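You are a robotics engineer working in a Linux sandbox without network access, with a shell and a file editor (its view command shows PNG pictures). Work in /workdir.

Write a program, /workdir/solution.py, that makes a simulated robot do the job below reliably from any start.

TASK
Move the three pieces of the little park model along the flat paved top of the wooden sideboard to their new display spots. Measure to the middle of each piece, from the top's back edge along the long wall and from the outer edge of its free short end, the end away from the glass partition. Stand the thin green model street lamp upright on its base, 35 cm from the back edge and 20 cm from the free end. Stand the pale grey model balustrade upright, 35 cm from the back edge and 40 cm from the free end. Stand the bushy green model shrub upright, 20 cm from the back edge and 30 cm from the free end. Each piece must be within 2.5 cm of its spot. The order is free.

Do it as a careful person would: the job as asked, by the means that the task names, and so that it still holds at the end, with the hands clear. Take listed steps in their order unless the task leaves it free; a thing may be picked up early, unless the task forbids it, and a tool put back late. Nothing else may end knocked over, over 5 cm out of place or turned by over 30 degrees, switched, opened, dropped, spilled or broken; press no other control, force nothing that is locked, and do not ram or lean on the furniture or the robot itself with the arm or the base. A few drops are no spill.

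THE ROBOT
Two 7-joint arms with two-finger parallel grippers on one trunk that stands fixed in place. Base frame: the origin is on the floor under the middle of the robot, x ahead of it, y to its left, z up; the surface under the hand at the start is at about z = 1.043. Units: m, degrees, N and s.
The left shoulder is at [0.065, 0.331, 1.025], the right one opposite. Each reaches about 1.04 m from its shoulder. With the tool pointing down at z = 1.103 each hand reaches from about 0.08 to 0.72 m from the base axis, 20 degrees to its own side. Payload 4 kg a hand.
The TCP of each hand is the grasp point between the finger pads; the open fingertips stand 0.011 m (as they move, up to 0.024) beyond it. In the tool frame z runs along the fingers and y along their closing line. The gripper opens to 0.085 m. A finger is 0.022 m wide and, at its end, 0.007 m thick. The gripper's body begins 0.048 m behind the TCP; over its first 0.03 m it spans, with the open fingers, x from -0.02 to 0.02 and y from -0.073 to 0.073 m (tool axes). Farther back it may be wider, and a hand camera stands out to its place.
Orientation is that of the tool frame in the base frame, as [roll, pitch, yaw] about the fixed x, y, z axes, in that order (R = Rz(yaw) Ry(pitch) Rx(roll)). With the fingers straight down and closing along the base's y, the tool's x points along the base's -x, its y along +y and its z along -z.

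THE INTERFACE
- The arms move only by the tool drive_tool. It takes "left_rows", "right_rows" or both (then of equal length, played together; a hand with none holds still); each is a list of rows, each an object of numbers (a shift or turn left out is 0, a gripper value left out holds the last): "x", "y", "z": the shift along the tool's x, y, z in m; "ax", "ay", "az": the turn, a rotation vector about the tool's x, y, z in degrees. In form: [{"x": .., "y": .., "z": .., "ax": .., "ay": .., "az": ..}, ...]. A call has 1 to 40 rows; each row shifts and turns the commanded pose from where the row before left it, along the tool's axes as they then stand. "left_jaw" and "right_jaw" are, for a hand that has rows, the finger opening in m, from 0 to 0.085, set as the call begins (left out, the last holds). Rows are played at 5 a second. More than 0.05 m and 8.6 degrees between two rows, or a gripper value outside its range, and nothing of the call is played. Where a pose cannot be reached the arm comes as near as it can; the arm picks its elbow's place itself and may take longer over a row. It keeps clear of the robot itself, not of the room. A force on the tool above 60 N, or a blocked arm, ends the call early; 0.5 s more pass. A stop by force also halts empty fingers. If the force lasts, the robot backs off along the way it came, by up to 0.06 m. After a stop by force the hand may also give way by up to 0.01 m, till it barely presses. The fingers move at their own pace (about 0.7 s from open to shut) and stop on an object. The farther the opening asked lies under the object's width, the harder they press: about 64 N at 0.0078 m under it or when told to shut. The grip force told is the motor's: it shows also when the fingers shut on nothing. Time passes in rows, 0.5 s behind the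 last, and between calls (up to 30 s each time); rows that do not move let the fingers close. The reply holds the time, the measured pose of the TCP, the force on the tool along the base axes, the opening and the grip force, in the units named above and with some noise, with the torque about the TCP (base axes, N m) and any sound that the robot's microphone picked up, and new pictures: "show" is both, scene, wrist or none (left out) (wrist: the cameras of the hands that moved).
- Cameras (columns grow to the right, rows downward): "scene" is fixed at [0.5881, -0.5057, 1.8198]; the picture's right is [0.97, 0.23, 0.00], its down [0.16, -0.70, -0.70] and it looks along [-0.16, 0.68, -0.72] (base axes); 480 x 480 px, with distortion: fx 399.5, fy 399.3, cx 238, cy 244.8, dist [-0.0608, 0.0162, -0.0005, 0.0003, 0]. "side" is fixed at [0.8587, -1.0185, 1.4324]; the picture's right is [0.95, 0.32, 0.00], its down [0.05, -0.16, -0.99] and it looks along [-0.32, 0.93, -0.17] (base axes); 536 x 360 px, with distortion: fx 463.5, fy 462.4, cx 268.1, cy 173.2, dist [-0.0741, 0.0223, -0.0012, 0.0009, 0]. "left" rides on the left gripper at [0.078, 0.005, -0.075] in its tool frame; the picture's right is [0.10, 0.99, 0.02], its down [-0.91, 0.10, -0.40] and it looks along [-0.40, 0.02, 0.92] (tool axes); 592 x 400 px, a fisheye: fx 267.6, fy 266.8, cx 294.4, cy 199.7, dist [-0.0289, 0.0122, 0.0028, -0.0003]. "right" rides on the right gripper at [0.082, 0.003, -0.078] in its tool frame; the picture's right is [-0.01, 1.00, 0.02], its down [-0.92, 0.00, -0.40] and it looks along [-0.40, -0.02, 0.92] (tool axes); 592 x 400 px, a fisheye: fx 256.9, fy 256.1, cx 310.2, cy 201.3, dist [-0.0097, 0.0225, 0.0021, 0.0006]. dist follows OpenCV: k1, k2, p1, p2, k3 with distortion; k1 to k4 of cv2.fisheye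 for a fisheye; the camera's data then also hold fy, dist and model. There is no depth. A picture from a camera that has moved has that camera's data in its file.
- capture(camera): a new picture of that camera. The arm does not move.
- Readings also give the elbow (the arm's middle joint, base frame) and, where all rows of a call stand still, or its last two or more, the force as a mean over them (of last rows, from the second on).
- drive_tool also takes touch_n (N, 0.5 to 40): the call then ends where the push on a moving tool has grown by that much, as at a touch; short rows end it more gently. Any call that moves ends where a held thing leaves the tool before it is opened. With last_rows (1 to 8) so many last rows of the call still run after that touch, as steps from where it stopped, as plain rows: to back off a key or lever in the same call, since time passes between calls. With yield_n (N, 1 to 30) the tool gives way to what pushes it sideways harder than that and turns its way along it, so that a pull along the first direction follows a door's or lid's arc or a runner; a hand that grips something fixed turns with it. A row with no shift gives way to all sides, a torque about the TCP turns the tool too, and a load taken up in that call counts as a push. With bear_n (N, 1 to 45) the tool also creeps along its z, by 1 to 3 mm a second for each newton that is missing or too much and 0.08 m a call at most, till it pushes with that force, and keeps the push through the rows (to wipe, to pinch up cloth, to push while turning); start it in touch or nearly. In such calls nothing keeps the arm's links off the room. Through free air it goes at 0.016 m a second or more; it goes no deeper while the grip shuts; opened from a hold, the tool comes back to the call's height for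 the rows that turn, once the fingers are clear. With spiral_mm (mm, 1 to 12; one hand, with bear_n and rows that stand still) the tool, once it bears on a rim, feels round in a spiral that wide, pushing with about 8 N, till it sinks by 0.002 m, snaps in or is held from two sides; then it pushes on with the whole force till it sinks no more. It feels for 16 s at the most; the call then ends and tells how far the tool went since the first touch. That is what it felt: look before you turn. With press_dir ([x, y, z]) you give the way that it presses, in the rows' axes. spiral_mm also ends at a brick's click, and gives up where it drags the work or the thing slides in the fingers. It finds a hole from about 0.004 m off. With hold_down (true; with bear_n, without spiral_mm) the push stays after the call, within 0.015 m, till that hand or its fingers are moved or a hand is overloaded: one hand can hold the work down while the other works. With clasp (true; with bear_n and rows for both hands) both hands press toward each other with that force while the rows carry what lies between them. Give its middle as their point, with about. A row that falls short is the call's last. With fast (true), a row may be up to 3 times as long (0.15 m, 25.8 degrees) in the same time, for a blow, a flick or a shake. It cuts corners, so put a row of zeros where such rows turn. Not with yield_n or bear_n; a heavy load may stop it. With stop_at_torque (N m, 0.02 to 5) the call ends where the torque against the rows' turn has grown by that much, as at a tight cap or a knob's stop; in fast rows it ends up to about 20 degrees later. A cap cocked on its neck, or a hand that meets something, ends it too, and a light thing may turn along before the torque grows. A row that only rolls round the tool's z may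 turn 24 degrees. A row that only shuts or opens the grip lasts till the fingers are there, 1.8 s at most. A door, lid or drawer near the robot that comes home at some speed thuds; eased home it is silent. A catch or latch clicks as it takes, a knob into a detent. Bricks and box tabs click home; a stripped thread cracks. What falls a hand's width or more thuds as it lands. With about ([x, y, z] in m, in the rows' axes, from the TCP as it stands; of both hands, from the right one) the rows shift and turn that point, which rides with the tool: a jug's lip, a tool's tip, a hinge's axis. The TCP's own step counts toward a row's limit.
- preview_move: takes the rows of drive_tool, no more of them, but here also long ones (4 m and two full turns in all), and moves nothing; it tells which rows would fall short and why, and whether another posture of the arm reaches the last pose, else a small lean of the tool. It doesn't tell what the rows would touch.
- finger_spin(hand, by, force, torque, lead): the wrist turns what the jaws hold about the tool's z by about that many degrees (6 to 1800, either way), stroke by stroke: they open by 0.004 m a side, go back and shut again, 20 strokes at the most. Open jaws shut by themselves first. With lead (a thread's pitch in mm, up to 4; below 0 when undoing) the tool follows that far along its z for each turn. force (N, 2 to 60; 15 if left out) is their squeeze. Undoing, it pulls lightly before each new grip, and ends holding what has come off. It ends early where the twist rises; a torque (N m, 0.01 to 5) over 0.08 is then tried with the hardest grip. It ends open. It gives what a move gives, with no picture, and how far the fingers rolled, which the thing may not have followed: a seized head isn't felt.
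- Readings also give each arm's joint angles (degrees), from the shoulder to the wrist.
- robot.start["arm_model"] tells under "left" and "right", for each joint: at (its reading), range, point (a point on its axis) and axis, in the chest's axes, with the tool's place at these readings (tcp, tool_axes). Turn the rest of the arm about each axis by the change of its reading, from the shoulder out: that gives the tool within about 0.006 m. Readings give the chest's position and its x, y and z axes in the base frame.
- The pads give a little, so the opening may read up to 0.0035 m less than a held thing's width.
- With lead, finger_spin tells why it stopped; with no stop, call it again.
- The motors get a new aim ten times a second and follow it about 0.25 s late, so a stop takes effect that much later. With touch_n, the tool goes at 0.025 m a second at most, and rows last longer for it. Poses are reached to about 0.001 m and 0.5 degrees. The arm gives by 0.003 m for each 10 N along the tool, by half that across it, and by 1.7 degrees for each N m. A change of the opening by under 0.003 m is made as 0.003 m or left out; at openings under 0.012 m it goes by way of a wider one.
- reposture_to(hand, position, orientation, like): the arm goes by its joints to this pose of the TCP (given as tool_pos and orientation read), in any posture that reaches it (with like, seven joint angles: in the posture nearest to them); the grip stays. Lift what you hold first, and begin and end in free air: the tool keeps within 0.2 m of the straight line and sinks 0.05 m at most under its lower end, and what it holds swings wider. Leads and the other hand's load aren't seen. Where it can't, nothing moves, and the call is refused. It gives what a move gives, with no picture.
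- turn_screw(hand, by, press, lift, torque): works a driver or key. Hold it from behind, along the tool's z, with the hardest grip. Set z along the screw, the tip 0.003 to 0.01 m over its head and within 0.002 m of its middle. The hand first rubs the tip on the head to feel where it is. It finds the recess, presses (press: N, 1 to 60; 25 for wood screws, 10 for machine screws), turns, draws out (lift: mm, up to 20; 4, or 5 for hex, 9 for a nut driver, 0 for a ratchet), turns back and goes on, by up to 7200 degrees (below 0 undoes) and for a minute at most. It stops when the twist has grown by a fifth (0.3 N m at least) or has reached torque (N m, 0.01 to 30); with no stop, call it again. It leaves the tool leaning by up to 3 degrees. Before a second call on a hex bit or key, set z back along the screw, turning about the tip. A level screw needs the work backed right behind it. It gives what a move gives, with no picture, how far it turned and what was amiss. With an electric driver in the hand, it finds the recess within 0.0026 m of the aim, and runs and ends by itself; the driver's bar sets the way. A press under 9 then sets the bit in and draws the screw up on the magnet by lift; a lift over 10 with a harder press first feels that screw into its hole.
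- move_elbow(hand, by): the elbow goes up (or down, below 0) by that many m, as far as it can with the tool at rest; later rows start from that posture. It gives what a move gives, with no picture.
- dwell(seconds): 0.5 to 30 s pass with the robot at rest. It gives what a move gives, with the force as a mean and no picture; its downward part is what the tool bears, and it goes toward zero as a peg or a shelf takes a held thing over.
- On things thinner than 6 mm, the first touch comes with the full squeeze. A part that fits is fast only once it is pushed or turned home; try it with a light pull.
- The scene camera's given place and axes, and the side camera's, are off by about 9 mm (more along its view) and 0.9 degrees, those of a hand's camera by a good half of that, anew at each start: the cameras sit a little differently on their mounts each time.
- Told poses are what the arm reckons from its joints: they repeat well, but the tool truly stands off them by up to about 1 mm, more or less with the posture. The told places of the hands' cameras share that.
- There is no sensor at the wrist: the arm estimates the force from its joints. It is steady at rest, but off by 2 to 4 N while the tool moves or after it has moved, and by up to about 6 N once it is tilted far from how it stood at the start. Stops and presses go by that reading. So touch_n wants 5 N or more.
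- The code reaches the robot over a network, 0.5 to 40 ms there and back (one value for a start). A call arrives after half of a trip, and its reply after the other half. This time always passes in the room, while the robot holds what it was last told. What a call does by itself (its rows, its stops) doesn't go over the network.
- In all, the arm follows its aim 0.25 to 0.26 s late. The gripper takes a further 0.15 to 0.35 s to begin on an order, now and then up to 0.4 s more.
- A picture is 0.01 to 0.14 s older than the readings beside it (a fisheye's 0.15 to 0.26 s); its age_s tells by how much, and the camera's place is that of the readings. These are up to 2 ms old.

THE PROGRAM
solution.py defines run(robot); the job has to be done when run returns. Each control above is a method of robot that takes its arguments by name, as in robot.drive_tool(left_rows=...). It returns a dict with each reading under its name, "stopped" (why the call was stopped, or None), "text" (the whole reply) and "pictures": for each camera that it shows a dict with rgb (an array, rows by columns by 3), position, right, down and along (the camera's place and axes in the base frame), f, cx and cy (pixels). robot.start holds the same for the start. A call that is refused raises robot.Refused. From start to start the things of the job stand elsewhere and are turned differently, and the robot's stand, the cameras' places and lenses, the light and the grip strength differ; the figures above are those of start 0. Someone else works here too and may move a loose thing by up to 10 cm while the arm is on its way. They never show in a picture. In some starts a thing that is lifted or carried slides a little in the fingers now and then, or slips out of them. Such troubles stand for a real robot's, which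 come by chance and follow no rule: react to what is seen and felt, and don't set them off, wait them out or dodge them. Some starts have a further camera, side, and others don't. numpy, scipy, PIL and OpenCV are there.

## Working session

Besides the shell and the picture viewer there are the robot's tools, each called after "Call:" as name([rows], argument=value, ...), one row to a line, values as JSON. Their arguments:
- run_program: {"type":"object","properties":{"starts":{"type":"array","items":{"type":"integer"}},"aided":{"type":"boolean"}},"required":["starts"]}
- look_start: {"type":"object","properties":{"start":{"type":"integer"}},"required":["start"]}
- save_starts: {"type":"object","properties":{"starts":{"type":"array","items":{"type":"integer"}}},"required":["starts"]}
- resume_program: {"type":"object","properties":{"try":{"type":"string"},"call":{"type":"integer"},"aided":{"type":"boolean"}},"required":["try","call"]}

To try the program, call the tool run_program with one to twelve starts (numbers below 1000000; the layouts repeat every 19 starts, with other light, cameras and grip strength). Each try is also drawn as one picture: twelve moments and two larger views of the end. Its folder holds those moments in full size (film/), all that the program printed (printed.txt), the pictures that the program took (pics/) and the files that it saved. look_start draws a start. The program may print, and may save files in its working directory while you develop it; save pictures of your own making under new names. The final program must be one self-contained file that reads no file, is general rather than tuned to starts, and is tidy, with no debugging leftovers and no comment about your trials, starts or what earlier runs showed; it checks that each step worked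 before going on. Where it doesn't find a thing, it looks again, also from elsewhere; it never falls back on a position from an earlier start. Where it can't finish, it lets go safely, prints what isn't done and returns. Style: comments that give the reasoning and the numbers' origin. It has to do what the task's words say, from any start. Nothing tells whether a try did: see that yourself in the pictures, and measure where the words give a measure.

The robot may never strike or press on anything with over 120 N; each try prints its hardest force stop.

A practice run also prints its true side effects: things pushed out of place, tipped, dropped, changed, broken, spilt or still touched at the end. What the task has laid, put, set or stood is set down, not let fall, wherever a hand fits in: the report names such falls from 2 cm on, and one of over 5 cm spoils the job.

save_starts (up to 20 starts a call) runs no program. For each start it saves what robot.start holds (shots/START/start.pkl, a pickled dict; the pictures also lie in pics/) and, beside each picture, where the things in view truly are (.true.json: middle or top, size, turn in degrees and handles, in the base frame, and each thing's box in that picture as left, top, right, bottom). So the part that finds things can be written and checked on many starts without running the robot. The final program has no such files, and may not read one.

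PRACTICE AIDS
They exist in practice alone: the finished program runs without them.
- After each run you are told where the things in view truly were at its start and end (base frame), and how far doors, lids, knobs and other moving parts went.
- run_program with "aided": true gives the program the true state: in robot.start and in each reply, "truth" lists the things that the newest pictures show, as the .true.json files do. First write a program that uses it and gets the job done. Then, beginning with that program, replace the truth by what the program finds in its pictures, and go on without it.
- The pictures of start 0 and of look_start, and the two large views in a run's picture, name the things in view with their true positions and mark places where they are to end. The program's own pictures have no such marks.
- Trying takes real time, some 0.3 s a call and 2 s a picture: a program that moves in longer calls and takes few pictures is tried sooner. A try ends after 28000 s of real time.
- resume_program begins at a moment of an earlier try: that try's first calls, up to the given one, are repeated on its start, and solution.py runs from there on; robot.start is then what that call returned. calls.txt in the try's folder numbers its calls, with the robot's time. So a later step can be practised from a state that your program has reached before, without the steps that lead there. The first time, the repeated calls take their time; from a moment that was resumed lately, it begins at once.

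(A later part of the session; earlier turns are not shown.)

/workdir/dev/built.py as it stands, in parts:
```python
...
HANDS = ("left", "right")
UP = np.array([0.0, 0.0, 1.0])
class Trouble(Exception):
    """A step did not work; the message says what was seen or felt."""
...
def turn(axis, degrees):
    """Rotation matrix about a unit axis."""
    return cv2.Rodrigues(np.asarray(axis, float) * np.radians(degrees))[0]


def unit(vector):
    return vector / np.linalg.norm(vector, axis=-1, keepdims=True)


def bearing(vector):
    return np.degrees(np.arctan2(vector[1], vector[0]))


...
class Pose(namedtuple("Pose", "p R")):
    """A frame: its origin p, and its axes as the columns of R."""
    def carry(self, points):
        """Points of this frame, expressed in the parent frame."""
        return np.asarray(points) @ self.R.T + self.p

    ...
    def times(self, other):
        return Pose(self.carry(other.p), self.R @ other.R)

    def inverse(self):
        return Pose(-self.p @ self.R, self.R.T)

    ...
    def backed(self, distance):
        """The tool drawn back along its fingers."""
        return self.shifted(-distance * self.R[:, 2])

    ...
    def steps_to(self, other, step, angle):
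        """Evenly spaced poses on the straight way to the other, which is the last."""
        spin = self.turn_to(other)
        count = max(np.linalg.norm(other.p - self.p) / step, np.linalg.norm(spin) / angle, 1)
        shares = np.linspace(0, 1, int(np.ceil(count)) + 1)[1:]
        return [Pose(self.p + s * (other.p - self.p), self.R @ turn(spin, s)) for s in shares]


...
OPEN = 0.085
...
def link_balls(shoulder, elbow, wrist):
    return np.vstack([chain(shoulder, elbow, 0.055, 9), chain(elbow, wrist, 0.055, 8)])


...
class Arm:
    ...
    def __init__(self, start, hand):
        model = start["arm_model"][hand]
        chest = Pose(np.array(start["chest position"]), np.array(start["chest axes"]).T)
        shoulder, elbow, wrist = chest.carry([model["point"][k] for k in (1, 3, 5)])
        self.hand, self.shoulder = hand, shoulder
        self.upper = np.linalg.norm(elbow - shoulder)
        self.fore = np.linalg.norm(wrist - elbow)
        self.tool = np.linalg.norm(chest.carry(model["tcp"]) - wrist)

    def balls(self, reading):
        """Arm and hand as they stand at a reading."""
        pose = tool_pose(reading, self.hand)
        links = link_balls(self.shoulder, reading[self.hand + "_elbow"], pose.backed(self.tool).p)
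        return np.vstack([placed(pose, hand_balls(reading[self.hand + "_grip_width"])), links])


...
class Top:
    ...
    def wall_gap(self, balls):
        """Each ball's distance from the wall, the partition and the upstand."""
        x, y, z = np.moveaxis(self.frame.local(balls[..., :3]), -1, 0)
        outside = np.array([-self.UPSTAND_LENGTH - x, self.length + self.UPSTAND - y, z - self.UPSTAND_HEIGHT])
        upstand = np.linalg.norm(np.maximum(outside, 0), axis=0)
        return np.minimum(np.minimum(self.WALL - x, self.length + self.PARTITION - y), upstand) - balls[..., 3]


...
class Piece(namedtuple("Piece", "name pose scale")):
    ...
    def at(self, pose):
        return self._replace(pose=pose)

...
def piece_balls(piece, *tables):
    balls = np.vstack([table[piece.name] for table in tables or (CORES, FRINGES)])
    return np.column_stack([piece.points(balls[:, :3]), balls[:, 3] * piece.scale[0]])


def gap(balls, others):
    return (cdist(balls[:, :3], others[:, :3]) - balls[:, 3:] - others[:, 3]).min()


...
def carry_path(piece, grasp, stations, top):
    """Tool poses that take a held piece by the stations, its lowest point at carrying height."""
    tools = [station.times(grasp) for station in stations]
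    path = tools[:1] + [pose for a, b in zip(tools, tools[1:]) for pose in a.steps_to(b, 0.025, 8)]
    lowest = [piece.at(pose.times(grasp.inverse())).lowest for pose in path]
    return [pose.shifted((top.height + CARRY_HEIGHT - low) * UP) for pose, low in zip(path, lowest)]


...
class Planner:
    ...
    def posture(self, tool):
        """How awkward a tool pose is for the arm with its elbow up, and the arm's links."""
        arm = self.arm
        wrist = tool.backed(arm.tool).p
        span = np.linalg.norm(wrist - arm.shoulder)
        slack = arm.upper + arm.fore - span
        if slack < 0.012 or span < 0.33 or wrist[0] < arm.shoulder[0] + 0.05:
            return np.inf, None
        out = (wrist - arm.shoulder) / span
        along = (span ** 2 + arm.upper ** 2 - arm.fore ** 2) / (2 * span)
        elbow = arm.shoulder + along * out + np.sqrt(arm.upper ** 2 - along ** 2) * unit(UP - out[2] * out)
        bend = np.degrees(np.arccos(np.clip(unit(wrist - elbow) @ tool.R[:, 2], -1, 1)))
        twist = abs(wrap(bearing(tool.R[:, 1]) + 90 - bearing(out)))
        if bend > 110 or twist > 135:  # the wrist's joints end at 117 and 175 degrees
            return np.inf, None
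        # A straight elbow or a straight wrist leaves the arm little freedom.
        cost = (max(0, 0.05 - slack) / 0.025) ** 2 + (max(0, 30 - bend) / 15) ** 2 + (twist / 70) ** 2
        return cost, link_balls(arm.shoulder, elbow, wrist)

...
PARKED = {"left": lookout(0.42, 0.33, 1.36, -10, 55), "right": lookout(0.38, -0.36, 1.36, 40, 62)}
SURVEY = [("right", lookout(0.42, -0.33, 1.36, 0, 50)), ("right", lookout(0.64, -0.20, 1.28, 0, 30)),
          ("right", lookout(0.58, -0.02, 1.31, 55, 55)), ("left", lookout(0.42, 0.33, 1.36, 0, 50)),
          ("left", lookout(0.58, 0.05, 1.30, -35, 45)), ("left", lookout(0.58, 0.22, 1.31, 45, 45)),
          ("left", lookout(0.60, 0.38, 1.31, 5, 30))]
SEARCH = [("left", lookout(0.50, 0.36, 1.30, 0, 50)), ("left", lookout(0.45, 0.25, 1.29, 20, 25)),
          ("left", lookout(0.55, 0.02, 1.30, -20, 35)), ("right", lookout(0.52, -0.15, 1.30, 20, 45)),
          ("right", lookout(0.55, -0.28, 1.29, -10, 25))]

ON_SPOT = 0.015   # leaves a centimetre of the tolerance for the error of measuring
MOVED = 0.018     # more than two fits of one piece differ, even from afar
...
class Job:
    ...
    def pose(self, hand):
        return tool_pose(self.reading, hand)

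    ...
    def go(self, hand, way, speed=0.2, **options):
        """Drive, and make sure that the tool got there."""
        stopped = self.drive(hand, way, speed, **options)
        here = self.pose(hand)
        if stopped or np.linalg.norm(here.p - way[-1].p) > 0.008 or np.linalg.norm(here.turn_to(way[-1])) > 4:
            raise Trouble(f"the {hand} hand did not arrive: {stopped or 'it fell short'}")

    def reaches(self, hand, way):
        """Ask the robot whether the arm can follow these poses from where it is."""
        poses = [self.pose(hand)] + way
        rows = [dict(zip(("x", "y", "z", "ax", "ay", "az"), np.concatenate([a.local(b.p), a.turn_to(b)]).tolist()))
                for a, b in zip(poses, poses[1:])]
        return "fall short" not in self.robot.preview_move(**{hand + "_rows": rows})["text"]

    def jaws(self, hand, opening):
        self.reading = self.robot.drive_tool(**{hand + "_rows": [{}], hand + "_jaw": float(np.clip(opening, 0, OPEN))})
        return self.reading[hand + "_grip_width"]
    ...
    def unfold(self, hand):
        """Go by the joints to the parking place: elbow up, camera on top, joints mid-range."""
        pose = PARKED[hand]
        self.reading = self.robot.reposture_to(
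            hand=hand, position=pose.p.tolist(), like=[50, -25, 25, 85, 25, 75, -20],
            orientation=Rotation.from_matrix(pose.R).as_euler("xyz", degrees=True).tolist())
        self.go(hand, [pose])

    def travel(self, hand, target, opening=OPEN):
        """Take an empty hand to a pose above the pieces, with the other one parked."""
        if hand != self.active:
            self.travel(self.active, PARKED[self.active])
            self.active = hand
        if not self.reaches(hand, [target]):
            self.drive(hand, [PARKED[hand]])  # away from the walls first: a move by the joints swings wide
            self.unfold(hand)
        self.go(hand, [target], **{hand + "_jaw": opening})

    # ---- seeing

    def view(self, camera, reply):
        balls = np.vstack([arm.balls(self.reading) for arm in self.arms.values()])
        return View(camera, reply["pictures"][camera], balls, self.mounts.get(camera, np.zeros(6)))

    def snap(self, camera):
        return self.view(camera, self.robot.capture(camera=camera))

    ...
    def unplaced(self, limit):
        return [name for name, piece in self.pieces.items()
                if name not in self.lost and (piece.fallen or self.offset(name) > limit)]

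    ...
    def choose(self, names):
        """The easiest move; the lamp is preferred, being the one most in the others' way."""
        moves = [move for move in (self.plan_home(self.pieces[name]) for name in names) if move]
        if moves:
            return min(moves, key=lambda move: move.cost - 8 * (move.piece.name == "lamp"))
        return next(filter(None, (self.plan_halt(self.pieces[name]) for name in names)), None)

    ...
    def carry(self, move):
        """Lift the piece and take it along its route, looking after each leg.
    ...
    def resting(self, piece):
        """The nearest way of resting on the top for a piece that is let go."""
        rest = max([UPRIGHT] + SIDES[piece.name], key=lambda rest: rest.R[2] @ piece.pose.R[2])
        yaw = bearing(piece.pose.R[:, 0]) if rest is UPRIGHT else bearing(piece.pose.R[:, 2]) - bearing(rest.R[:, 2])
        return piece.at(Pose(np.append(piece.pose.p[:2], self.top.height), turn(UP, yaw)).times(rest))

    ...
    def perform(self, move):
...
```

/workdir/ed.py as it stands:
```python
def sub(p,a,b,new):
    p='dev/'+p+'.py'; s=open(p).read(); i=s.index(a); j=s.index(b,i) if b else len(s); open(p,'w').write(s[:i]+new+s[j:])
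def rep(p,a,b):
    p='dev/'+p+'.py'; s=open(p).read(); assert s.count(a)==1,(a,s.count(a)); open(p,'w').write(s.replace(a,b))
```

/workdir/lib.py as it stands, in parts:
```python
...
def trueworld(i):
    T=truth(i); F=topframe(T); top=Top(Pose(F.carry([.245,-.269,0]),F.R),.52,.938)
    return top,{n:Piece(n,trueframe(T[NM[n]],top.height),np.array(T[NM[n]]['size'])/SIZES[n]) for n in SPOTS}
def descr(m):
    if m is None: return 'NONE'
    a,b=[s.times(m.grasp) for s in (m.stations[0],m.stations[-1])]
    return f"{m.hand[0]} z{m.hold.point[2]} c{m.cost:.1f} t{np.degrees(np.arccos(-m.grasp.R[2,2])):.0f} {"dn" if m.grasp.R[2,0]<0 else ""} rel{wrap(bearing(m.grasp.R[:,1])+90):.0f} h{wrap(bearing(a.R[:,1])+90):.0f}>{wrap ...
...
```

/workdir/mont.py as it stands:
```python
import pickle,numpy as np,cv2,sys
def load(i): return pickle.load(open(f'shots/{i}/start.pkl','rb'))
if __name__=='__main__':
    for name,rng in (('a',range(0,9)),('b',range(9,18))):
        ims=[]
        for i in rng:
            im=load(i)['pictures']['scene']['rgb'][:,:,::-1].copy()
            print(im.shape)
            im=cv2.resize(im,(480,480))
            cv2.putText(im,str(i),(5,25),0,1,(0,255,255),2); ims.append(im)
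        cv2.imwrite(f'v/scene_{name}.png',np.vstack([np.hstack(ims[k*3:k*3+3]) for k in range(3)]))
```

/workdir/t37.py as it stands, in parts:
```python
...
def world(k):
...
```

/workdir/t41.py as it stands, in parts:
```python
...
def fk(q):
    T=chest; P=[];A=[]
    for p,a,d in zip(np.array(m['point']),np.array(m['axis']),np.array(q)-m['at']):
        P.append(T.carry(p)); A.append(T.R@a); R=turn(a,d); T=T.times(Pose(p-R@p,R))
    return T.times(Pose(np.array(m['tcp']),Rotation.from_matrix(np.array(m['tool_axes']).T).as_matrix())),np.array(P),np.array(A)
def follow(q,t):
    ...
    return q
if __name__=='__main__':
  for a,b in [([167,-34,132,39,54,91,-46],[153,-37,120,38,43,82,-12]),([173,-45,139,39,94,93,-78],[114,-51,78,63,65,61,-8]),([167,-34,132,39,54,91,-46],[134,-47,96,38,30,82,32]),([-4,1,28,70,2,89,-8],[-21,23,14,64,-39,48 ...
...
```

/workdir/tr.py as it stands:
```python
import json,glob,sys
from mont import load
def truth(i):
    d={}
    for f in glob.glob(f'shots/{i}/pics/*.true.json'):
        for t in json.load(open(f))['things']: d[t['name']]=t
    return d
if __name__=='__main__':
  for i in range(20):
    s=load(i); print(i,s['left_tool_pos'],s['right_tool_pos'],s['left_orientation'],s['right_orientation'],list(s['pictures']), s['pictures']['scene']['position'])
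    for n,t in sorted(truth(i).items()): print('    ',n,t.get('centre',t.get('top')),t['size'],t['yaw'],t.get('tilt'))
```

Call:
run_program(starts=[14], aided=true)

```text
start 14: the program ran to its end; ended at 56 s after 22 calls; force stops 0; side effects: none; picture: runs/020_start14/film.png
truly, at the start (base frame, m): model street lamp middle [0.542, 0.617, 1.127], turned -61.0 degrees; sideboard top top [0.721, 0.014, 1.052], turned -89.0 degrees; model balustrade middle [0.608, 0.306, 1.096], turned -46.0 degrees; model shrub middle [0.852, 0.508, 1.088], turned -93.0 degrees; rolling pin middle [-0.047, 0.764, 1.113], turned 1.0 degrees; silicone spatula middle [0.258, 0.951, 1.03], turned -62.0 degrees; rolling pin middle [0.558, 0.778, 1.113], turned 1.0 degrees; utensil beaker middle [0.251, 0.947, 0.968], turned -22.0 degrees; silicone spatula middle [0.506, 0.874, 1.041], turned -13.0 degrees
truly, at the end (base frame, m): model street lamp middle [0.542, 0.617, 1.127], turned -61.0 degrees; sideboard top top [0.721, 0.014, 1.052], turned -89.0 degrees; model balustrade middle [0.608, 0.306, 1.096], turned -46.0 degrees; model shrub middle [0.852, 0.508, 1.088], turned -93.0 degrees
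park t18.5 [44, -30, 20, 90, 21, 64, -11] [-0.087  0.478  1.391] sw47 [0.42   0.3295 1.3598]
  up t20.4 [10, -25, 11, 90, -6, 61, 13] [-0.115  0.367  1.406] sw20 [0.4202 0.3293 1.3598]
at t23.3 [17, 26, -41, 45, 67, 108, -75] [0.237 0.283 1.404] sw28 [0.5803 0.221  1.3107]
  up t24.6 [24, 24, -25, 46, 58, 104, -73] [0.217 0.268 1.41 ] sw17 [0.5804 0.2205 1.3107]
at t26.7 [-29, 19, -44, 46, 20, 89, -9] [0.173 0.401 1.424] sw23 [0.5999 0.3809 1.3097]
  up t28.2 [-19, 17, -24, 46, 10, 88, -4] [0.169 0.374 1.429] sw12 [0.6001 0.38   1.3098]
at t30.7 [-2, 12, -36, 65, 5, 60, 3] [0.147 0.339 1.437] sw13 [0.5809 0.0494 1.3005]
  up t31.6 [-2, 12, -36, 65, 5, 60, 4] [0.146 0.339 1.437] sw13 [0.581  0.0499 1.3009]
at t35.2 [18, 49, 0, 25, 75, 92, -74] [0.363 0.237 1.302] sw3 [0.7507 0.4195 1.3082]
  up t36.0 [18, 49, 0, 25, 75, 92, -74] [0.362 0.237 1.303] sw3 [0.7506 0.4194 1.3086]
at t41.2 [116, -20, 71, 105, 11, 8, 8] [0.129 0.45  1.422] sw29 [ 0.5194 -0.0197  1.3011]
  up t44.5 [103, -12, 68, 105, -56, 13, 70] [0.087 0.404 1.438] sw16 [ 0.519  -0.0196  1.3009]
at t47.0 [49, 3, 27, 76, 0, 61, -3] [0.081 0.315 1.445] sw-2 [0.5506 0.1211 1.27  ]
  up t47.8 [49, 3, 27, 76, 0, 61, -3] [0.081 0.315 1.445] sw-2 [0.5504 0.1207 1.2698]
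at t50.6 [-14, 39, 30, 24, -59, 93, 50] [0.32  0.401 1.348] sw-23 [0.75   0.3996 1.2809]
  up t51.4 [-14, 39, 30, 24, -59, 92, 50] [0.32  0.4   1.348] sw-23 [0.75   0.3995 1.281 ]
at t54.1 [4, -25, 10, 90, -12, 62, 18] [-0.115  0.346  1.407] sw16 [0.4194 0.3312 1.36  ]
  up t55.0 [4, -25, 10, 90, -12, 62, 18] [-0.114  0.346  1.407] sw16 [0.4194 0.3312 1.36  ]
  up t55.8 [4, -25, 10, 90, -12, 62, 18] [-0.114  0.346  1.407] sw16 [0.4195 0.3312 1.3599]
```

```bash
cd /workdir && cp v/solution_24of24.py solution.py; cat runs/020_start14/printed.txt; head -c 1500 runs/020_start14/e.txt; tail -c 400 runs/020_start14/e.txt
```

```text
park t18.5 [44, -30, 20, 90, 21, 64, -11] [-0.087  0.478  1.391] sw47 [0.42   0.3295 1.3598]
  up t20.4 [10, -25, 11, 90, -6, 61, 13] [-0.115  0.367  1.406] sw20 [0.4202 0.3293 1.3598]
at t23.3 [17, 26, -41, 45, 67, 108, -75] [0.237 0.283 1.404] sw28 [0.5803 0.221  1.3107]
  up t24.6 [24, 24, -25, 46, 58, 104, -73] [0.217 0.268 1.41 ] sw17 [0.5804 0.2205 1.3107]
at t26.7 [-29, 19, -44, 46, 20, 89, -9] [0.173 0.401 1.424] sw23 [0.5999 0.3809 1.3097]
  up t28.2 [-19, 17, -24, 46, 10, 88, -4] [0.169 0.374 1.429] sw12 [0.6001 0.38   1.3098]
at t30.7 [-2, 12, -36, 65, 5, 60, 3] [0.147 0.339 1.437] sw13 [0.5809 0.0494 1.3005]
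  up t31.6 [-2, 12, -36, 65, 5, 60, 4] [0.146 0.339 1.437] sw13 [0.581  0.0499 1.3009]
at t35.2 [18, 49, 0, 25, 75, 92, -74] [0.363 0.237 1.302] sw3 [0.7507 0.4195 1.3082]
  up t36.0 [18, 49, 0, 25, 75, 92, -74] [0.362 0.237 1.303] sw3 [0.7506 0.4194 1.3086]
at t41.2 [116, -20, 71, 105, 11, 8, 8] [0.129 0.45  1.422] sw29 [ 0.5194 -0.0197  1.3011]
  up t44.5 [103, -12, 68, 105, -56, 13, 70] [0.087 0.404 1.438] sw16 [ 0.519  -0.0196  1.3009]
at t47.0 [49, 3, 27, 76, 0, 61, -3] [0.081 0.315 1.445] sw-2 [0.5506 0.1211 1.27  ]
  up t47.8 [49, 3, 27, 76, 0, 61, -3] [0.081 0.315 1.445] sw-2 [0.5504 0.1207 1.2698]
at t50.6 [-14, 39, 30, 24, -59, 93, 50] [0.32  0.401 1.348] sw-23 [0.75   0.3996 1.2809]
  up t51.4 [-14, 39, 30, 24, -59, 92, 50] [0.32  0.4   1.348] sw-23 [0.75   0.3995 1.281 ]
at t54.1 [4, -25, 10, 90, -12, 62, 18] [-0.115  0.346  1.407] sw16 [0.4194 0.3312 1.36  ]
  up t55.0 [4, -25, 10, 90, -12, 62, 18] [-0.114  0.346  1.407] sw16 [0.4194 0.3312 1.36  ]
  up t55.8 [4, -25, 10, 90, -12, 62, 18] [-0.114  0.346  1.407] sw16 [0.4195 0.3312 1.3599]
t: 20.4
left_tool_pos: [0.4202, 0.3293, 1.3598]
left_orientation: [179.8, -54.9, -9.6]
left_ft_force: [-1.6, -2.1, -2.3]
left_torque: [0.21, -0.58, 0.06]
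left_grip_width: 0.0851
left_gripper_force: 0.1
left_joint angles: [10.1, -25.3, 11.4, 90.1, -6.1, 60.9, 12.7]
left_elbow: [-0.1148, 0.367, 1.4059
None

t: 24.6
left_tool_pos: [0.5804, 0.2205, 1.3107]
left_orientation: [-180.0, -45.2, 45.1]
left_ft_force: [0.6, -0.5, -1.0]
left_torque: [0.36, -0.24, -0.15]
left_grip_width: 0.0851
left_gripper_force: 0.0
left_joint angles: [23.7, 23.9, -25.2, 45.8, 57.7, 103.9, -72.8]
left_elbow: [0.2171, 0.2679, 1.4
None

t: 28.2
left_tool_pos: [0.6001, 0.38, 1.3098]
left_orientation: [-180.0, -30.0, 4.8]
left_ft_force: [-0.4, -0.2, -2.7]
left_torque: [0.18, -0.46, -0.07]
left_grip_width: 0.0851
left_gripper_force: 0.0
left_joint angles: [-19.1, 16.6, -23.5, 46.4, 9.8, 88.2, -4.3]
left_elbow: [0.169, 0.3738, 1.429]
l
None

t: 31.6
left_tool_pos: [0.581, 0.0499, 1.3009]
left_orientation: [-179.8, -45.0, -34.9]
left_ft_force: [0.3, -1.5, -2.9]
left_torque: [0.3, -0.28, -0.08]
left_grip_width: 0.0851
left_gripper_force: 0.0
left_joint angles: [-1.8, 12.4, -36.1, 64.7, 5.1, 60.2, 3.5]
left_elbow: [0.146, 0.339, 1.4372]
le
None

t: 36.0
left_tool_pos: [0.7506, 0.4194, 1.3086]
left_orientation: [179.5, -75.0, 70.5]
left_ft_force: [0.2, -1.1, -0.4]
left_torque: [0.24, -0.39, -0.25]
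left_grip_width: 0.0851
left_gripper_force: 0.0
left_joint angles: [18.0, 48.7, 0.4, 25.3, 74.7, 92.0, -74.1]
left_elbles: [3.6, -24.7, 10.0, 89.9, -11.8, 61.8, 18.1]
left_elbow: [-0.1139, 0.3462, 1.407]

None

t: 55.8
left_tool_pos: [0.4195, 0.3312, 1.3599]
left_orientation: [179.7, -54.9, -9.9]
left_ft_force: [-0.6, -2.2, -2.8]
left_torque: [0.42, -0.5, 0.14]
left_grip_width: 0.0851
left_gripper_force: 0.1
left_joint angles: [3.6, -24.7, 10.0, 89.9, -11.8, 61.8, 18.1]
left_elbow: [-0.1139, 0.3462, 1.407]
None
```

```bash
cd /workdir && cat > t43.py <<'E'
# episodes with interruptions
from lib import *
import lib,sys,t37
from multiprocessing import Pool
cv2.setNumThreads(1)
def one(k):
    rng=np.random.default_rng(k); J,F=t37.world(k*2)
    if k<76: J.top,J.pieces=trueworld(k%19)
    W=J.pieces; ep=[]
    for c in range(9):
        u=J.unplaced(.015)
        if not u: break
        m=J.choose(u)
        if m is None: break
        path=carry_path(m.piece,m.grasp,m.stations,J.top); legs=[path[:1]]+[path[j:j+6] for j in range(1,len(path),6)]
        stop=int(rng.integers(-1,len(legs)-1)) if rng.random()<.5 else None
        ep.append((m,stop,dict(W)))
        if stop is None: W[m.piece.name]=m.piece.at(m.stations[-1])
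        else:
            J.failed.append(m)
            if stop>=0: W[m.piece.name]=J.resting(m.piece.at(legs[stop][-1].times(m.grasp.inverse())))
    return k,J.top,ep
if __name__=='__main__':
    with Pool(2) as P: pickle.dump(P.map(one,range(114),1),open('eps.pkl','wb'))
    print('done')
E
(OMP_NUM_THREADS=1 OPENBLAS_NUM_THREADS=1 nohup python3 t43.py > t43.out 2>&1 &)
cat > t44.py <<'E'
# kinematic replay
from lib import *
import lib,sys
from multiprocessing import Pool
class K:
    def __init__(s,start,h):
        s.m=m=start['arm_model'][h]; s.chest=Pose(np.array(start["chest position"]), np.array(start["chest axes"]).T); s.q=np.array(start[h+'_joint angles'],float)
        s.P=np.array(m['point']); s.A=np.array(m['axis']); s.at=np.array(m['at']); s.T=Pose(np.array(m['tcp']),Rotation.from_matrix(np.array(m['tool_axes']).T).as_matrix()); s.lo,s.hi=np.array(m['range']).T
    def fk(s,q):
        T=s.chest; P=[];A=[]
        for p,a,d in zip(s.P,s.A,q-s.at):
            P.append(T.carry(p)); A.append(T.R@a); R=turn(a,d); T=T.times(Pose(p-R@p,R))
        T=T.times(s.T); P=np.array(P); A=np.array(A)
        return T,P,np.vstack([np.cross(A,T.p-P).T,A.T])
    def ik(s,q,pose,n=8):
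        q=q.copy()
        for _ in range(n):
            T,P,J=s.fk(q); e=np.concatenate([pose.p-T.p,cv2.Rodrigues(pose.R@T.R.T)[0].ravel()])
            if abs(e).max()<5e-4: return q,True,P
            d=np.degrees(J.T@np.linalg.solve(J@J.T+1e-4*np.eye(6),e)); q=np.clip(q+d*min(1,12/abs(d).max()),s.lo,s.hi)
        return q,np.linalg.norm(e[:3])<.006,P
class Fake:
    class Refused(Exception): pass
    def __init__(s,i,top):
        s.start=load(i); s.k={h:K(s.start,h) for h in HANDS}; s.top=top; s.obst=None; s.wall=s.piece=s.low=9; s.q3=0; s.ups=s.unf=0; s.on=False; s.tag=''; s.where=''
    def read(s):
        r={'stopped':None}
        for h,k in s.k.items():
            T,P,_=k.fk(k.q); r.update({h+'_tool_pos':T.p,h+'_orientation':Rotation.from_matrix(T.R).as_euler('xyz',degrees=True),h+'_joint angles':k.q.tolist(),h+'_elbow':P[3].tolist(),h+'_grip_width':.05,h+'_gripper_force':30})
        return r
    def note(s,P,q):
        b=link_balls(P[1],P[3],P[5]); w=s.top.wall_gap(b).min()
        if w<s.wall: s.wall=w; s.where=f"{s.tag} {q.round().astype(int).tolist()}"
        s.q3=max(s.q3,abs(q[2])); s.low=min(s.low,P[3][2])
        if s.obst is not None: s.piece=min(s.piece,gap(b,s.obst))
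    def play(s,kw,move):
        h=[h for h in HANDS if h+'_rows' in kw][0]; k=s.k[h]; q=k.q; T=k.fk(q)[0]; good=True
        for r in kw[h+'_rows']:
            v=np.array([r.get(c,0.) for c in ('x','y','z','ax','ay','az')]); N=T.times(Pose(v[:3],turn(v[3:],1)))
            for p in T.steps_to(N,.025,5):
                q,ok,P=k.ik(q,p)
                if move: s.note(P,q)
            good&=ok; T=N
        if move: k.q=q
        return good
    def drive_tool(s,**kw): s.play(kw,True); return s.read()
    def preview_move(s,**kw): return {'text':'' if s.play(kw,False) else 'fall short'}
    def slide(s,k,grad,least,note=True):
        T=k.fk(k.q)[0]
        for _ in range(150):
            _,P,J=k.fk(k.q); n=np.linalg.svd(J)[2][-1]; g=grad(k.q,n)
            if abs(g)<least: break
            q=k.q+2*np.sign(g)*n
            if (q<k.lo).any() or (q>k.hi).any(): break
            k.q,_,P=k.ik(q,T)
            if note: s.note(P,k.q)
    def move_elbow(s,hand,by):
        k=s.k[hand]; s.ups+=1; s.slide(k,lambda q,n:(k.fk(q+.5*n)[1][3,2]-k.fk(q-.5*n)[1][3,2])*57.3,.012); return s.read()
    def reposture_to(s,hand,position,orientation,like):
        k=s.k[hand]; s.unf+=1; like=np.array(like,float)
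        k.q,ok,P=k.ik(like,Pose(np.array(position),Rotation.from_euler('xyz',orientation,degrees=True).as_matrix()),80); assert ok
        s.note(P,k.q); return s.read()
class J2(Job):
    def watch(s,*a): pass
    def grip(s,m): s.leg=0
    def confirm(s,m,before,shaded=False):
        if shaded and s.stop==-1: raise Trouble('x')
        return m.piece.pose
    def inspect(s,m):
        if s.leg==s.stop: raise Trouble('x')
        s.leg+=1; return m
def one(a):
    k,top,ep=a; R=Fake(k%19,top); J=J2(R); tr=[]; R.tag='survey'
    for h in HANDS[::-1]: J.unfold(h)
    for h,p in SURVEY: J.travel(h,p)
    J.top=top
    for i,(m,stop,W) in enumerate(ep):
        J.pieces=dict(W); J.stop=stop; R.obst=np.vstack([piece_balls(p) for n,p in W.items() if n!=m.piece.name]); R.tag=f"#{i} {descr(m)}"
        try: J.perform(m)
        except Trouble as e:
            if str(e)!='x': tr.append(R.tag+' '+str(e)[-14:])
        if (k+i)%11==0:
            R.tag='search'
            try:
                for h,p in SEARCH: J.travel(h,p)
            except Trouble as e: tr.append('search')
    R.tag='park'
    try: J.travel(J.active,PARKED[J.active])
    except Trouble as e: tr.append('park')
    return k,R.wall,R.piece,R.low,R.q3,R.ups,R.unf,len(ep),R.where,tr
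if __name__=='__main__':
    E=pickle.load(open('eps.pkl','rb'))
    with Pool(2) as P: Rr=P.map(one,E,1)
    A=np.array([r[1:8] for r in Rr]); np.set_printoptions(suppress=True)
    print('wall piece low q3 ups unf moves'); print(np.percentile(A,[0,5,50,95,100],axis=0).round(3)); print('wall<0:',(A[:,0]<0).sum(),'troubles',sum(len(r[9]) for r in Rr),'of',A[:,6].sum())
    for r in sorted(Rr,key=lambda r:r[1])[:6]: print(r[0],round(r[1],3),r[8])
    for r in [r for r in Rr if r[9]][:10]: print(r[0],r[9])
E
sleep 575; cat t43.out
```

```text
(no output)
```

```bash
cd /workdir && for i in $(seq 57); do [ -s t43.out ] && break; sleep 10; done; cat t43.out
```

```text
done
```

```bash
cd /workdir && time OMP_NUM_THREADS=1 OPENBLAS_NUM_THREADS=1 timeout 570 python3 t44.py
```

```text
wall piece low q3 ups unf moves
[[ -0.181   0.045   1.134  60.38    0.      2.      3.   ]
 [ -0.048   0.093   1.187  60.412   0.      2.      3.   ]
 [  0.049   0.134   1.292  73.571   0.      2.      5.   ]
 [  0.13    0.242   1.293 175.      0.      3.      9.   ]
 [  0.16    0.309   1.293 175.      0.      3.      9.   ]]
wall<0: 16 troubles 29 of 632.0
84 -0.181 #1 l z0.064 c0.2 t20  rel90 h11>-30 n2 [98, -48, 39, 111, 49, 100, -67]
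88 -0.13 park [72, -36, 22, 90, 45, 75, -30]
110 -0.123 park [75, -37, 22, 90, 47, 77, -32]
95 -0.097 #4 r z0.064 c0.9 t40  rel90 h50>30 n2 [53, -32, 21, 90, 29, 67, -18]
51 -0.059 search [95, -41, 20, 90, 61, 91, -42]
78 -0.053 park [90, -40, 21, 90, 58, 88, -40]
8 ['#4 l z0.057 c2.7 t35  rel-180 h-27>-30 n2 llow the route']
11 ['#7 l z0.057 c5.4 t35  rel0 h21>-30 n3 llow the route', '#8 l z0.057 c4.7 t35  rel-40 h-62>-25 n2 llow the route']
17 ['#4 l z0.057 c2.4 t45  rel110 h-33>-25 n2 llow the route']
20 ['#5 l z0.057 c10.6 t45  rel150 h27>-30 n3 llow the route']
26 ['#4 l z0.057 c3.1 t35  rel-180 h-27>-30 n3 llow the route']
51 ['#4 l z0.057 c5.0 t45  rel-10 h49>-40 n3 llow the route', '#5 l z0.057 c3.2 t45  rel-70 h-31>-40 n3 llow the route']
65 ['#2 l z0.137 c2.6 t65  rel20 h-32>-55 n2 llow the route']
68 ['#3 l z0.057 c5.4 t35  rel0 h21>-30 n3 llow the route']
78 ['#2 l z0.057 c7.4 t45  rel-80 h72>-35 n2 llow the route', '#4 l z0.064 c0.4 t10  rel90 h-34>-30 n2 llow the route']
83 ['#8 l z0.057 c5.0 t52  rel-70 h-71>-25 n2 llow the route']
real	0m29.996s
user	0m58.896s
sys	0m0.176s
```

```bash
cd /workdir && mkdir -p v/bak && cp dev/*.py v/bak/ && python3 - <<'E'
from ed import *
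rep('a_geom','''    def balls(self, reading):
''','''    def high_elbow(self, wrist):
        """The highest place that the elbow can take with the wrist there."""
        span = np.linalg.norm(wrist - self.shoulder)
        out = (wrist - self.shoulder) / span
        along = (span ** 2 + self.upper ** 2 - self.fore ** 2) / (2 * span)
        return self.shoulder + along * out + np.sqrt(max(0, self.upper ** 2 - along ** 2)) * unit(UP - out[2] * out)

    def balls(self, reading):
''')
rep('e_plan','''        out = (wrist - arm.shoulder) / span
        along = (span ** 2 + arm.upper ** 2 - arm.fore ** 2) / (2 * span)
        elbow = arm.shoulder + along * out + np.sqrt(arm.upper ** 2 - along ** 2) * unit(UP - out[2] * out)
''','''        elbow = arm.high_elbow(wrist)
''')
rep('e_plan',"90 - bearing(out)))","90 - bearing(wrist - arm.shoulder)))")
rep('f_job','''            raise Trouble(f"the {hand} hand did not arrive: {stopped or 'it fell short'}")
''','''            raise Trouble(f"the {hand} hand did not arrive: {stopped or 'it fell short'}")
        self.raise_elbow(hand)

    def raise_elbow(self, hand):
        """As the hand moves the elbow drifts sideways, and might reach the partition:
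        bring it back up to where the planning takes it to be."""
        arm = self.arms[hand]
        stray = arm.high_elbow(self.pose(hand).backed(arm.tool).p) - self.reading[hand + "_elbow"]
        if np.linalg.norm(stray) > ELBOW_PLAY:
            self.reading = self.robot.move_elbow(hand=hand, by=0.3)  # as far as it goes
''')
sub('f_job','''    def travel(self''','''    # ---- seeing''','''    def glide(self, hand, target, opening=OPEN):
        """Go straight to a pose, in legs so short that the elbow can't drift far in one."""
        for pose in self.pose(hand).steps_to(target, LEG, LEGA):
            self.go(hand, [pose], **{hand + "_jaw": opening})

    def travel(self, hand, target, opening=OPEN):
        """Take an empty hand to a pose above the pieces, with the other one parked."""
        if hand != self.active:
            self.travel(self.active, PARKED[self.active])
            self.active = hand
        if abs(self.reading[hand + "_joint angles"][2]) > WOUND or not self.reaches(hand, [target]):
            self.glide(hand, PARKED[hand])  # away from the walls first: a move by the joints swings wide
            self.unfold(hand)
        self.glide(hand, target, opening)

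''')
rep('f_job','''ON_SPOT = 0.015 ''','''ELBOW_PLAY=0.06; LEG=0.15; LEGA=30; WOUND=75
ON_SPOT = 0.015 ''')
E
cat > t45.py <<'E'
import lib,sys,runpy
for a in sys.argv[1:]:
    k,v=a.split('='); setattr(lib,k,float(v))
runpy.run_path('t44.py',run_name='__main__')
E
export OMP_NUM_THREADS=1 OPENBLAS_NUM_THREADS=1; sed -i 's/\*57.3,.012)/*57.3,LEASTG)/; s/^class K:/LEASTG=.012\nclass K:/' t44.py
python3 - <<'E'
from t44 import *
R=Fake(14,trueworld(14)[0]); k=R.k['left']
for q,t in [([44,-30,20,90,21,64,-11],[10,-25,11]),([17,26,-41,45,67,108,-75],[24,24,-25]),([-29,19,-44,46,20,89,-9],[-19,17,-24]),([-2,12,-36,65,5,60,3],0),([116,-20,71,105,11,8,8],[103,-12,68]),([-14,39,30,24,-59,93,50],0)]:
    k.q=np.array(q,float); R.move_elbow('left',.3); print(k.q.round(),t)
E
python3 t45.py
```

```text
[ 12. -25.  12.  90.  -5.  61.  12.] [10, -25, 11]
[ 25.  23. -22.  45.  56. 103. -72.] [24, 24, -25]
[-25.  18. -35.  46.  15.  88.  -7.] [-19, 17, -24]
[ -2.  12. -36.  65.   5.  60.   3.] 0
[116. -20.  71. 105.  11.   8.   8.] [103, -12, 68]
[-14.  39.  28.  24. -58.  93.  50.] 0
wall piece low q3 ups unf moves
[[ -0.093   0.064   1.219  62.209   5.      2.      3.   ]
 [ -0.022   0.093   1.25   62.259   6.      2.      3.   ]
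 [  0.06    0.138   1.293  74.347  11.      2.      5.   ]
 [  0.13    0.199   1.293  80.811  17.35    2.      9.   ]
 [  0.16    0.239   1.293 175.     26.      3.      9.   ]]
wall<0: 7 troubles 2 of 632.0
95 -0.093 survey [52, -32, 21, 90, 28, 66, -17]
88 -0.077 survey [52, -32, 21, 90, 28, 66, -17]
84 -0.068 survey [52, -32, 21, 90, 28, 66, -17]
110 -0.064 survey [52, -32, 21, 90, 28, 66, -17]
103 -0.041 survey [52, -32, 21, 90, 28, 66, -17]
83 -0.027 survey [52, -32, 21, 90, 28, 66, -17]
103 ['#3 l z0.057 c3.1 t45  rel80 h19>-25 n2  it fell short', '#4 l z0.064 c10.6 t40  rel90 h62>-30 n2  it fell short']
```

```bash
cd /workdir && export OMP_NUM_THREADS=1 OPENBLAS_NUM_THREADS=1; python3 - <<'E'
from t44 import *
from scipy.optimize import minimize
R=Fake(14,trueworld(14)[0])
for h in HANDS:
  k=R.k[h]
  for like in ([50,-25,25,85,25,75,-20],[0,-25,0,90,0,65,0],[0,0,0,90,0,65,0]):
    k.q,ok,P=k.ik(np.array(like,float),PARKED[h],80); R.slide(k,lambda q,n:(like-q)@n,1.5); print(h,k.q.round(),k.fk(k.q)[1][3].round(2),end=' ')
    R.move_elbow(h,.3); print(k.q.round(),k.fk(k.q)[1][3].round(2))
print([(load(i)['right_joint angles'],load(i)['right_elbow'][1]) for i in range(19)])
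E
sed -i "s/E=pickle.load(open('eps.pkl','rb'))/E=[e for e in pickle.load(open('eps.pkl','rb')) if e[1].wall_gap(np.array([0,0,1.4,0]))>.57]; print(len(E))/; s/s.q3=max(s.q3,abs(q\[2\]))/s.q3=max(s.q3,abs(q[2])*(P[1,1]>0))/" t44.py
python3 - <<'E'
from ed import *
rep('f_job','like=[50, -25, 25, 85, 25, 75, -20]','like=[0, -25, 0, 90, 0, 65, 0]')
E
python3 t45.py; python3 t45.py LEG=0.25 LEGA=45;  python3 t45.py LEG=0.25 LEGA=45 ELBOW_PLAY=0.08;  python3 t45.py LEG=5 LEGA=400
```

```text
left [ 52. -32.  21.  90.  28.  66. -17.] [-0.07  0.51  1.38] [ 13. -26.  12.  90.  -5.  61.  12.] [-0.11  0.37  1.4 ]
left [ 10. -25.  11.  90.  -7.  61.  14.] [-0.12  0.37  1.41] [ 10. -25.  11.  90.  -7.  61.  14.] [-0.12  0.37  1.41]
left [  8. -25.  11.  90.  -8.  61.  14.] [-0.12  0.36  1.41] [  8. -25.  11.  90.  -8.  61.  14.] [-0.12  0.36  1.41]
right [ 74. -52.  31.  89.  24.  72.   8.] [-0.02 -0.65  1.29] [-17. -14.  32.  89. -55.  95.  78.] [-0.03 -0.31  1.43]
right [ 54. -42.  42.  89.  -4.  68.  34.] [-0.1  -0.56  1.34] [-17. -14.  32.  89. -55.  95.  78.] [-0.03 -0.31  1.43]
right [ 50. -39.  43.  89.  -9.  69.  39.] [-0.1  -0.53  1.35] [-16. -14.  32.  89. -55.  95.  78.] [-0.04 -0.31  1.43]
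[([45.0, 23.9, -0.4, 38.9, 0.1, 117.2, 134.7], -0.2129), ([42.6, 19.7, 0.3, 45.2, -0.1, 115.1, 137.6], -0.2378), ([39.2, 25.0, 66.6, 72.0, -23.0, 96.9, -157.6], -0.2219), ([38.2, 13.4, -0.2, 56.0, 0.1, 110.6, 141.5], -0.2742), ([44.0, 21.3, 0.4, 43.9, -0.2, 114.8, 136.3], -0.2279), ([46.7, 23.1, 3.3, 41.5, -1.5, 115.4, 135.8], -0.213), ([44.4, 20.6, 1.8, 45.9, -0.7, 113.6, 137.1], -0.23), ([41.3, 18.4, -0.3, 47.0, 0.1, 114.6, 138.4], -0.2472), ([46.0, 24.3, 0.4, 39.5, -0.2, 116.1, 134.2], -0.209), ([33.6, 9.7, -1.9, 58.9, 0.4, 111.3, 144.6], -0.2949), ([39.1, 24.9, 66.6, 72.1, -23.0, 96.8, -157.5], -0.222), ([43.7, 19.4, 2.6, 46.4, -1.0, 114.2, 138.2], -0.237), ([39.1, 25.0, 66.6, 72.1, -23.0, 96.8, -157.6], -0.2221), ([34.0, 12.2, -3.7, 54.2, 0.8, 113.7, 142.7], -0.2852), ([39.2, 24.8, 66.6, 72.1, -23.0, 96.8, -157.7], -0.222), ([44.5, 21.5, 2.1, 41.8, -0.9, 116.7, 137.1], -0.2259), ([34.0, 10.9, -0.8, 51.5, 0.1, 117.5, 145.2], -0.29), ([43.6, 21.2, 0.2, 43.2, -0.1, 115.6, 136.5], -0.229), ([38.3, 17.9, -4.7, 47.5, 1.5, 114.6, 137.8], -0.2539)]
107
wall piece low q3 ups unf moves
[[ -0.019   0.065   1.22   15.833   5.      2.      3.   ]
 [  0.02    0.093   1.249  19.087   6.      2.      3.   ]
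 [  0.082   0.14    1.33   39.32   10.      2.      5.   ]
 [  0.194   0.196   1.374  76.078  17.      2.      9.   ]
 [  0.206   0.239   1.374 162.369  27.      3.      9.   ]]
wall<0: 1 troubles 0 of 596.0
58 -0.019 #6 l z0.057 c7.4 t52  rel120 h-3>-45 n3 [122, -48, 100, 73, -122, -43, 166]
112 0.007 #7 r z0.064 c0.7 t30  rel100 h40>40 n2 [78, -26, 26, 92, 44, 76, -42]
106 0.015 #2 l z0.057 c3.7 t52  rel-100 h-17>-40 n2 [64, -33, 56, 99, 17, 49, 12]
17 0.02 #0 l z0.137 c8.2 t45  rel50 h-4>-40 n3 [-33, 34, -6, 41, -22, 68, 35]
36 0.02 #0 l z0.137 c8.2 t45  rel50 h-4>-40 n3 [-33, 34, -6, 41, -22, 68, 35]
55 0.02 #0 l z0.137 c8.2 t45  rel50 h-4>-40 n3 [-33, 34, -6, 41, -22, 68, 35]
107
wall piece low q3 ups unf moves
[[ -0.061   0.065   1.22   15.841   5.      2.      3.   ]
 [  0.02    0.093   1.251  19.092   5.      2.      3.   ]
 [  0.082   0.14    1.33   39.518  10.      2.      5.   ]
 [  0.194   0.196   1.374  80.405  15.7     2.7     9.   ]
 [  0.206   0.239   1.374 170.419  24.      3.      9.   ]]
wall<0: 2 troubles 0 of 596.0
112 -0.061 #7 r z0.064 c0.7 t30  rel100 h40>40 n2 [77, -37, 22, 90, 49, 79, -33]
58 -0.019 #6 l z0.057 c7.4 t52  rel120 h-3>-45 n3 [122, -48, 100, 73, -122, -43, 166]
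106 0.015 #2 l z0.057 c3.7 t52  rel-100 h-17>-40 n2 [64, -33, 56, 99, 17, 49, 12]
17 0.02 #0 l z0.137 c8.2 t45  rel50 h-4>-40 n3 [-33, 34, -6, 41, -22, 68, 35]
36 0.02 #0 l z0.137 c8.2 t45  rel50 h-4>-40 n3 [-33, 34, -6, 41, -22, 68, 35]
55 0.02 #0 l z0.137 c8.2 t45  rel50 h-4>-40 n3 [-33, 34, -6, 41, -22, 68, 35]
107
wall piece low q3 ups unf moves
[[ -0.067   0.065   1.22   15.841   4.      2.      3.   ]
 [  0.02    0.093   1.243  19.092   4.      2.      3.   ]
 [  0.082   0.14    1.33   42.307   7.      2.      5.   ]
 [  0.194   0.196   1.373  80.89   12.      2.7     9.   ]
 [  0.206   0.239   1.374 170.419  22.      3.      9.   ]]
wall<0: 2 troubles 1 of 596.0
112 -0.067 #7 r z0.064 c0.7 t30  rel100 h40>40 n2 [80, -38, 22, 90, 51, 81, -35]
58 -0.019 #6 l z0.057 c7.4 t52  rel120 h-3>-45 n3 [122, -48, 100, 73, -122, -43, 166]
106 0.008 #2 l z0.057 c3.7 t52  rel-100 h-17>-40 n2 [65, -34, 56, 99, 19, 49, 11]
17 0.02 #0 l z0.137 c8.2 t45  rel50 h-4>-40 n3 [-33, 34, -6, 41, -22, 68, 35]
36 0.02 #0 l z0.137 c8.2 t45  rel50 h-4>-40 n3 [-33, 34, -6, 41, -22, 68, 35]
55 0.02 #0 l z0.137 c8.2 t45  rel50 h-4>-40 n3 [-33, 34, -6, 41, -22, 68, 35]
106 ['#1 l z0.057 c1.5 t35  rel-80 h3>-35 n2 llow the route']
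107
wall piece low q3 ups unf moves
[[ -0.061   0.065   1.22   15.837   5.      2.      3.   ]
 [  0.02    0.093   1.251  19.11    5.      2.      3.   ]
 [  0.082   0.14    1.33   39.532   9.      2.      5.   ]
 [  0.194   0.196   1.373 148.946  14.7     3.      9.   ]
 [  0.206   0.239   1.374 175.     22.      4.      9.   ]]
wall<0: 3 troubles 0 of 596.0
112 -0.061 #7 r z0.064 c0.7 t30  rel100 h40>40 n2 [77, -37, 22, 90, 48, 78, -33]
58 -0.018 #6 l z0.057 c7.4 t52  rel120 h-3>-45 n3 [122, -48, 100, 73, -122, -43, 167]
19 -0.004 search [-87, 40, -155, 89, 60, 86, -39]
106 0.015 #2 l z0.057 c3.7 t52  rel-100 h-17>-40 n2 [64, -33, 56, 99, 17, 49, 13]
17 0.02 #0 l z0.137 c8.2 t45  rel50 h-4>-40 n3 [-33, 34, -6, 41, -22, 68, 35]
36 0.02 #0 l z0.137 c8.2 t45  rel50 h-4>-40 n3 [-33, 34, -6, 41, -22, 68, 35]
```

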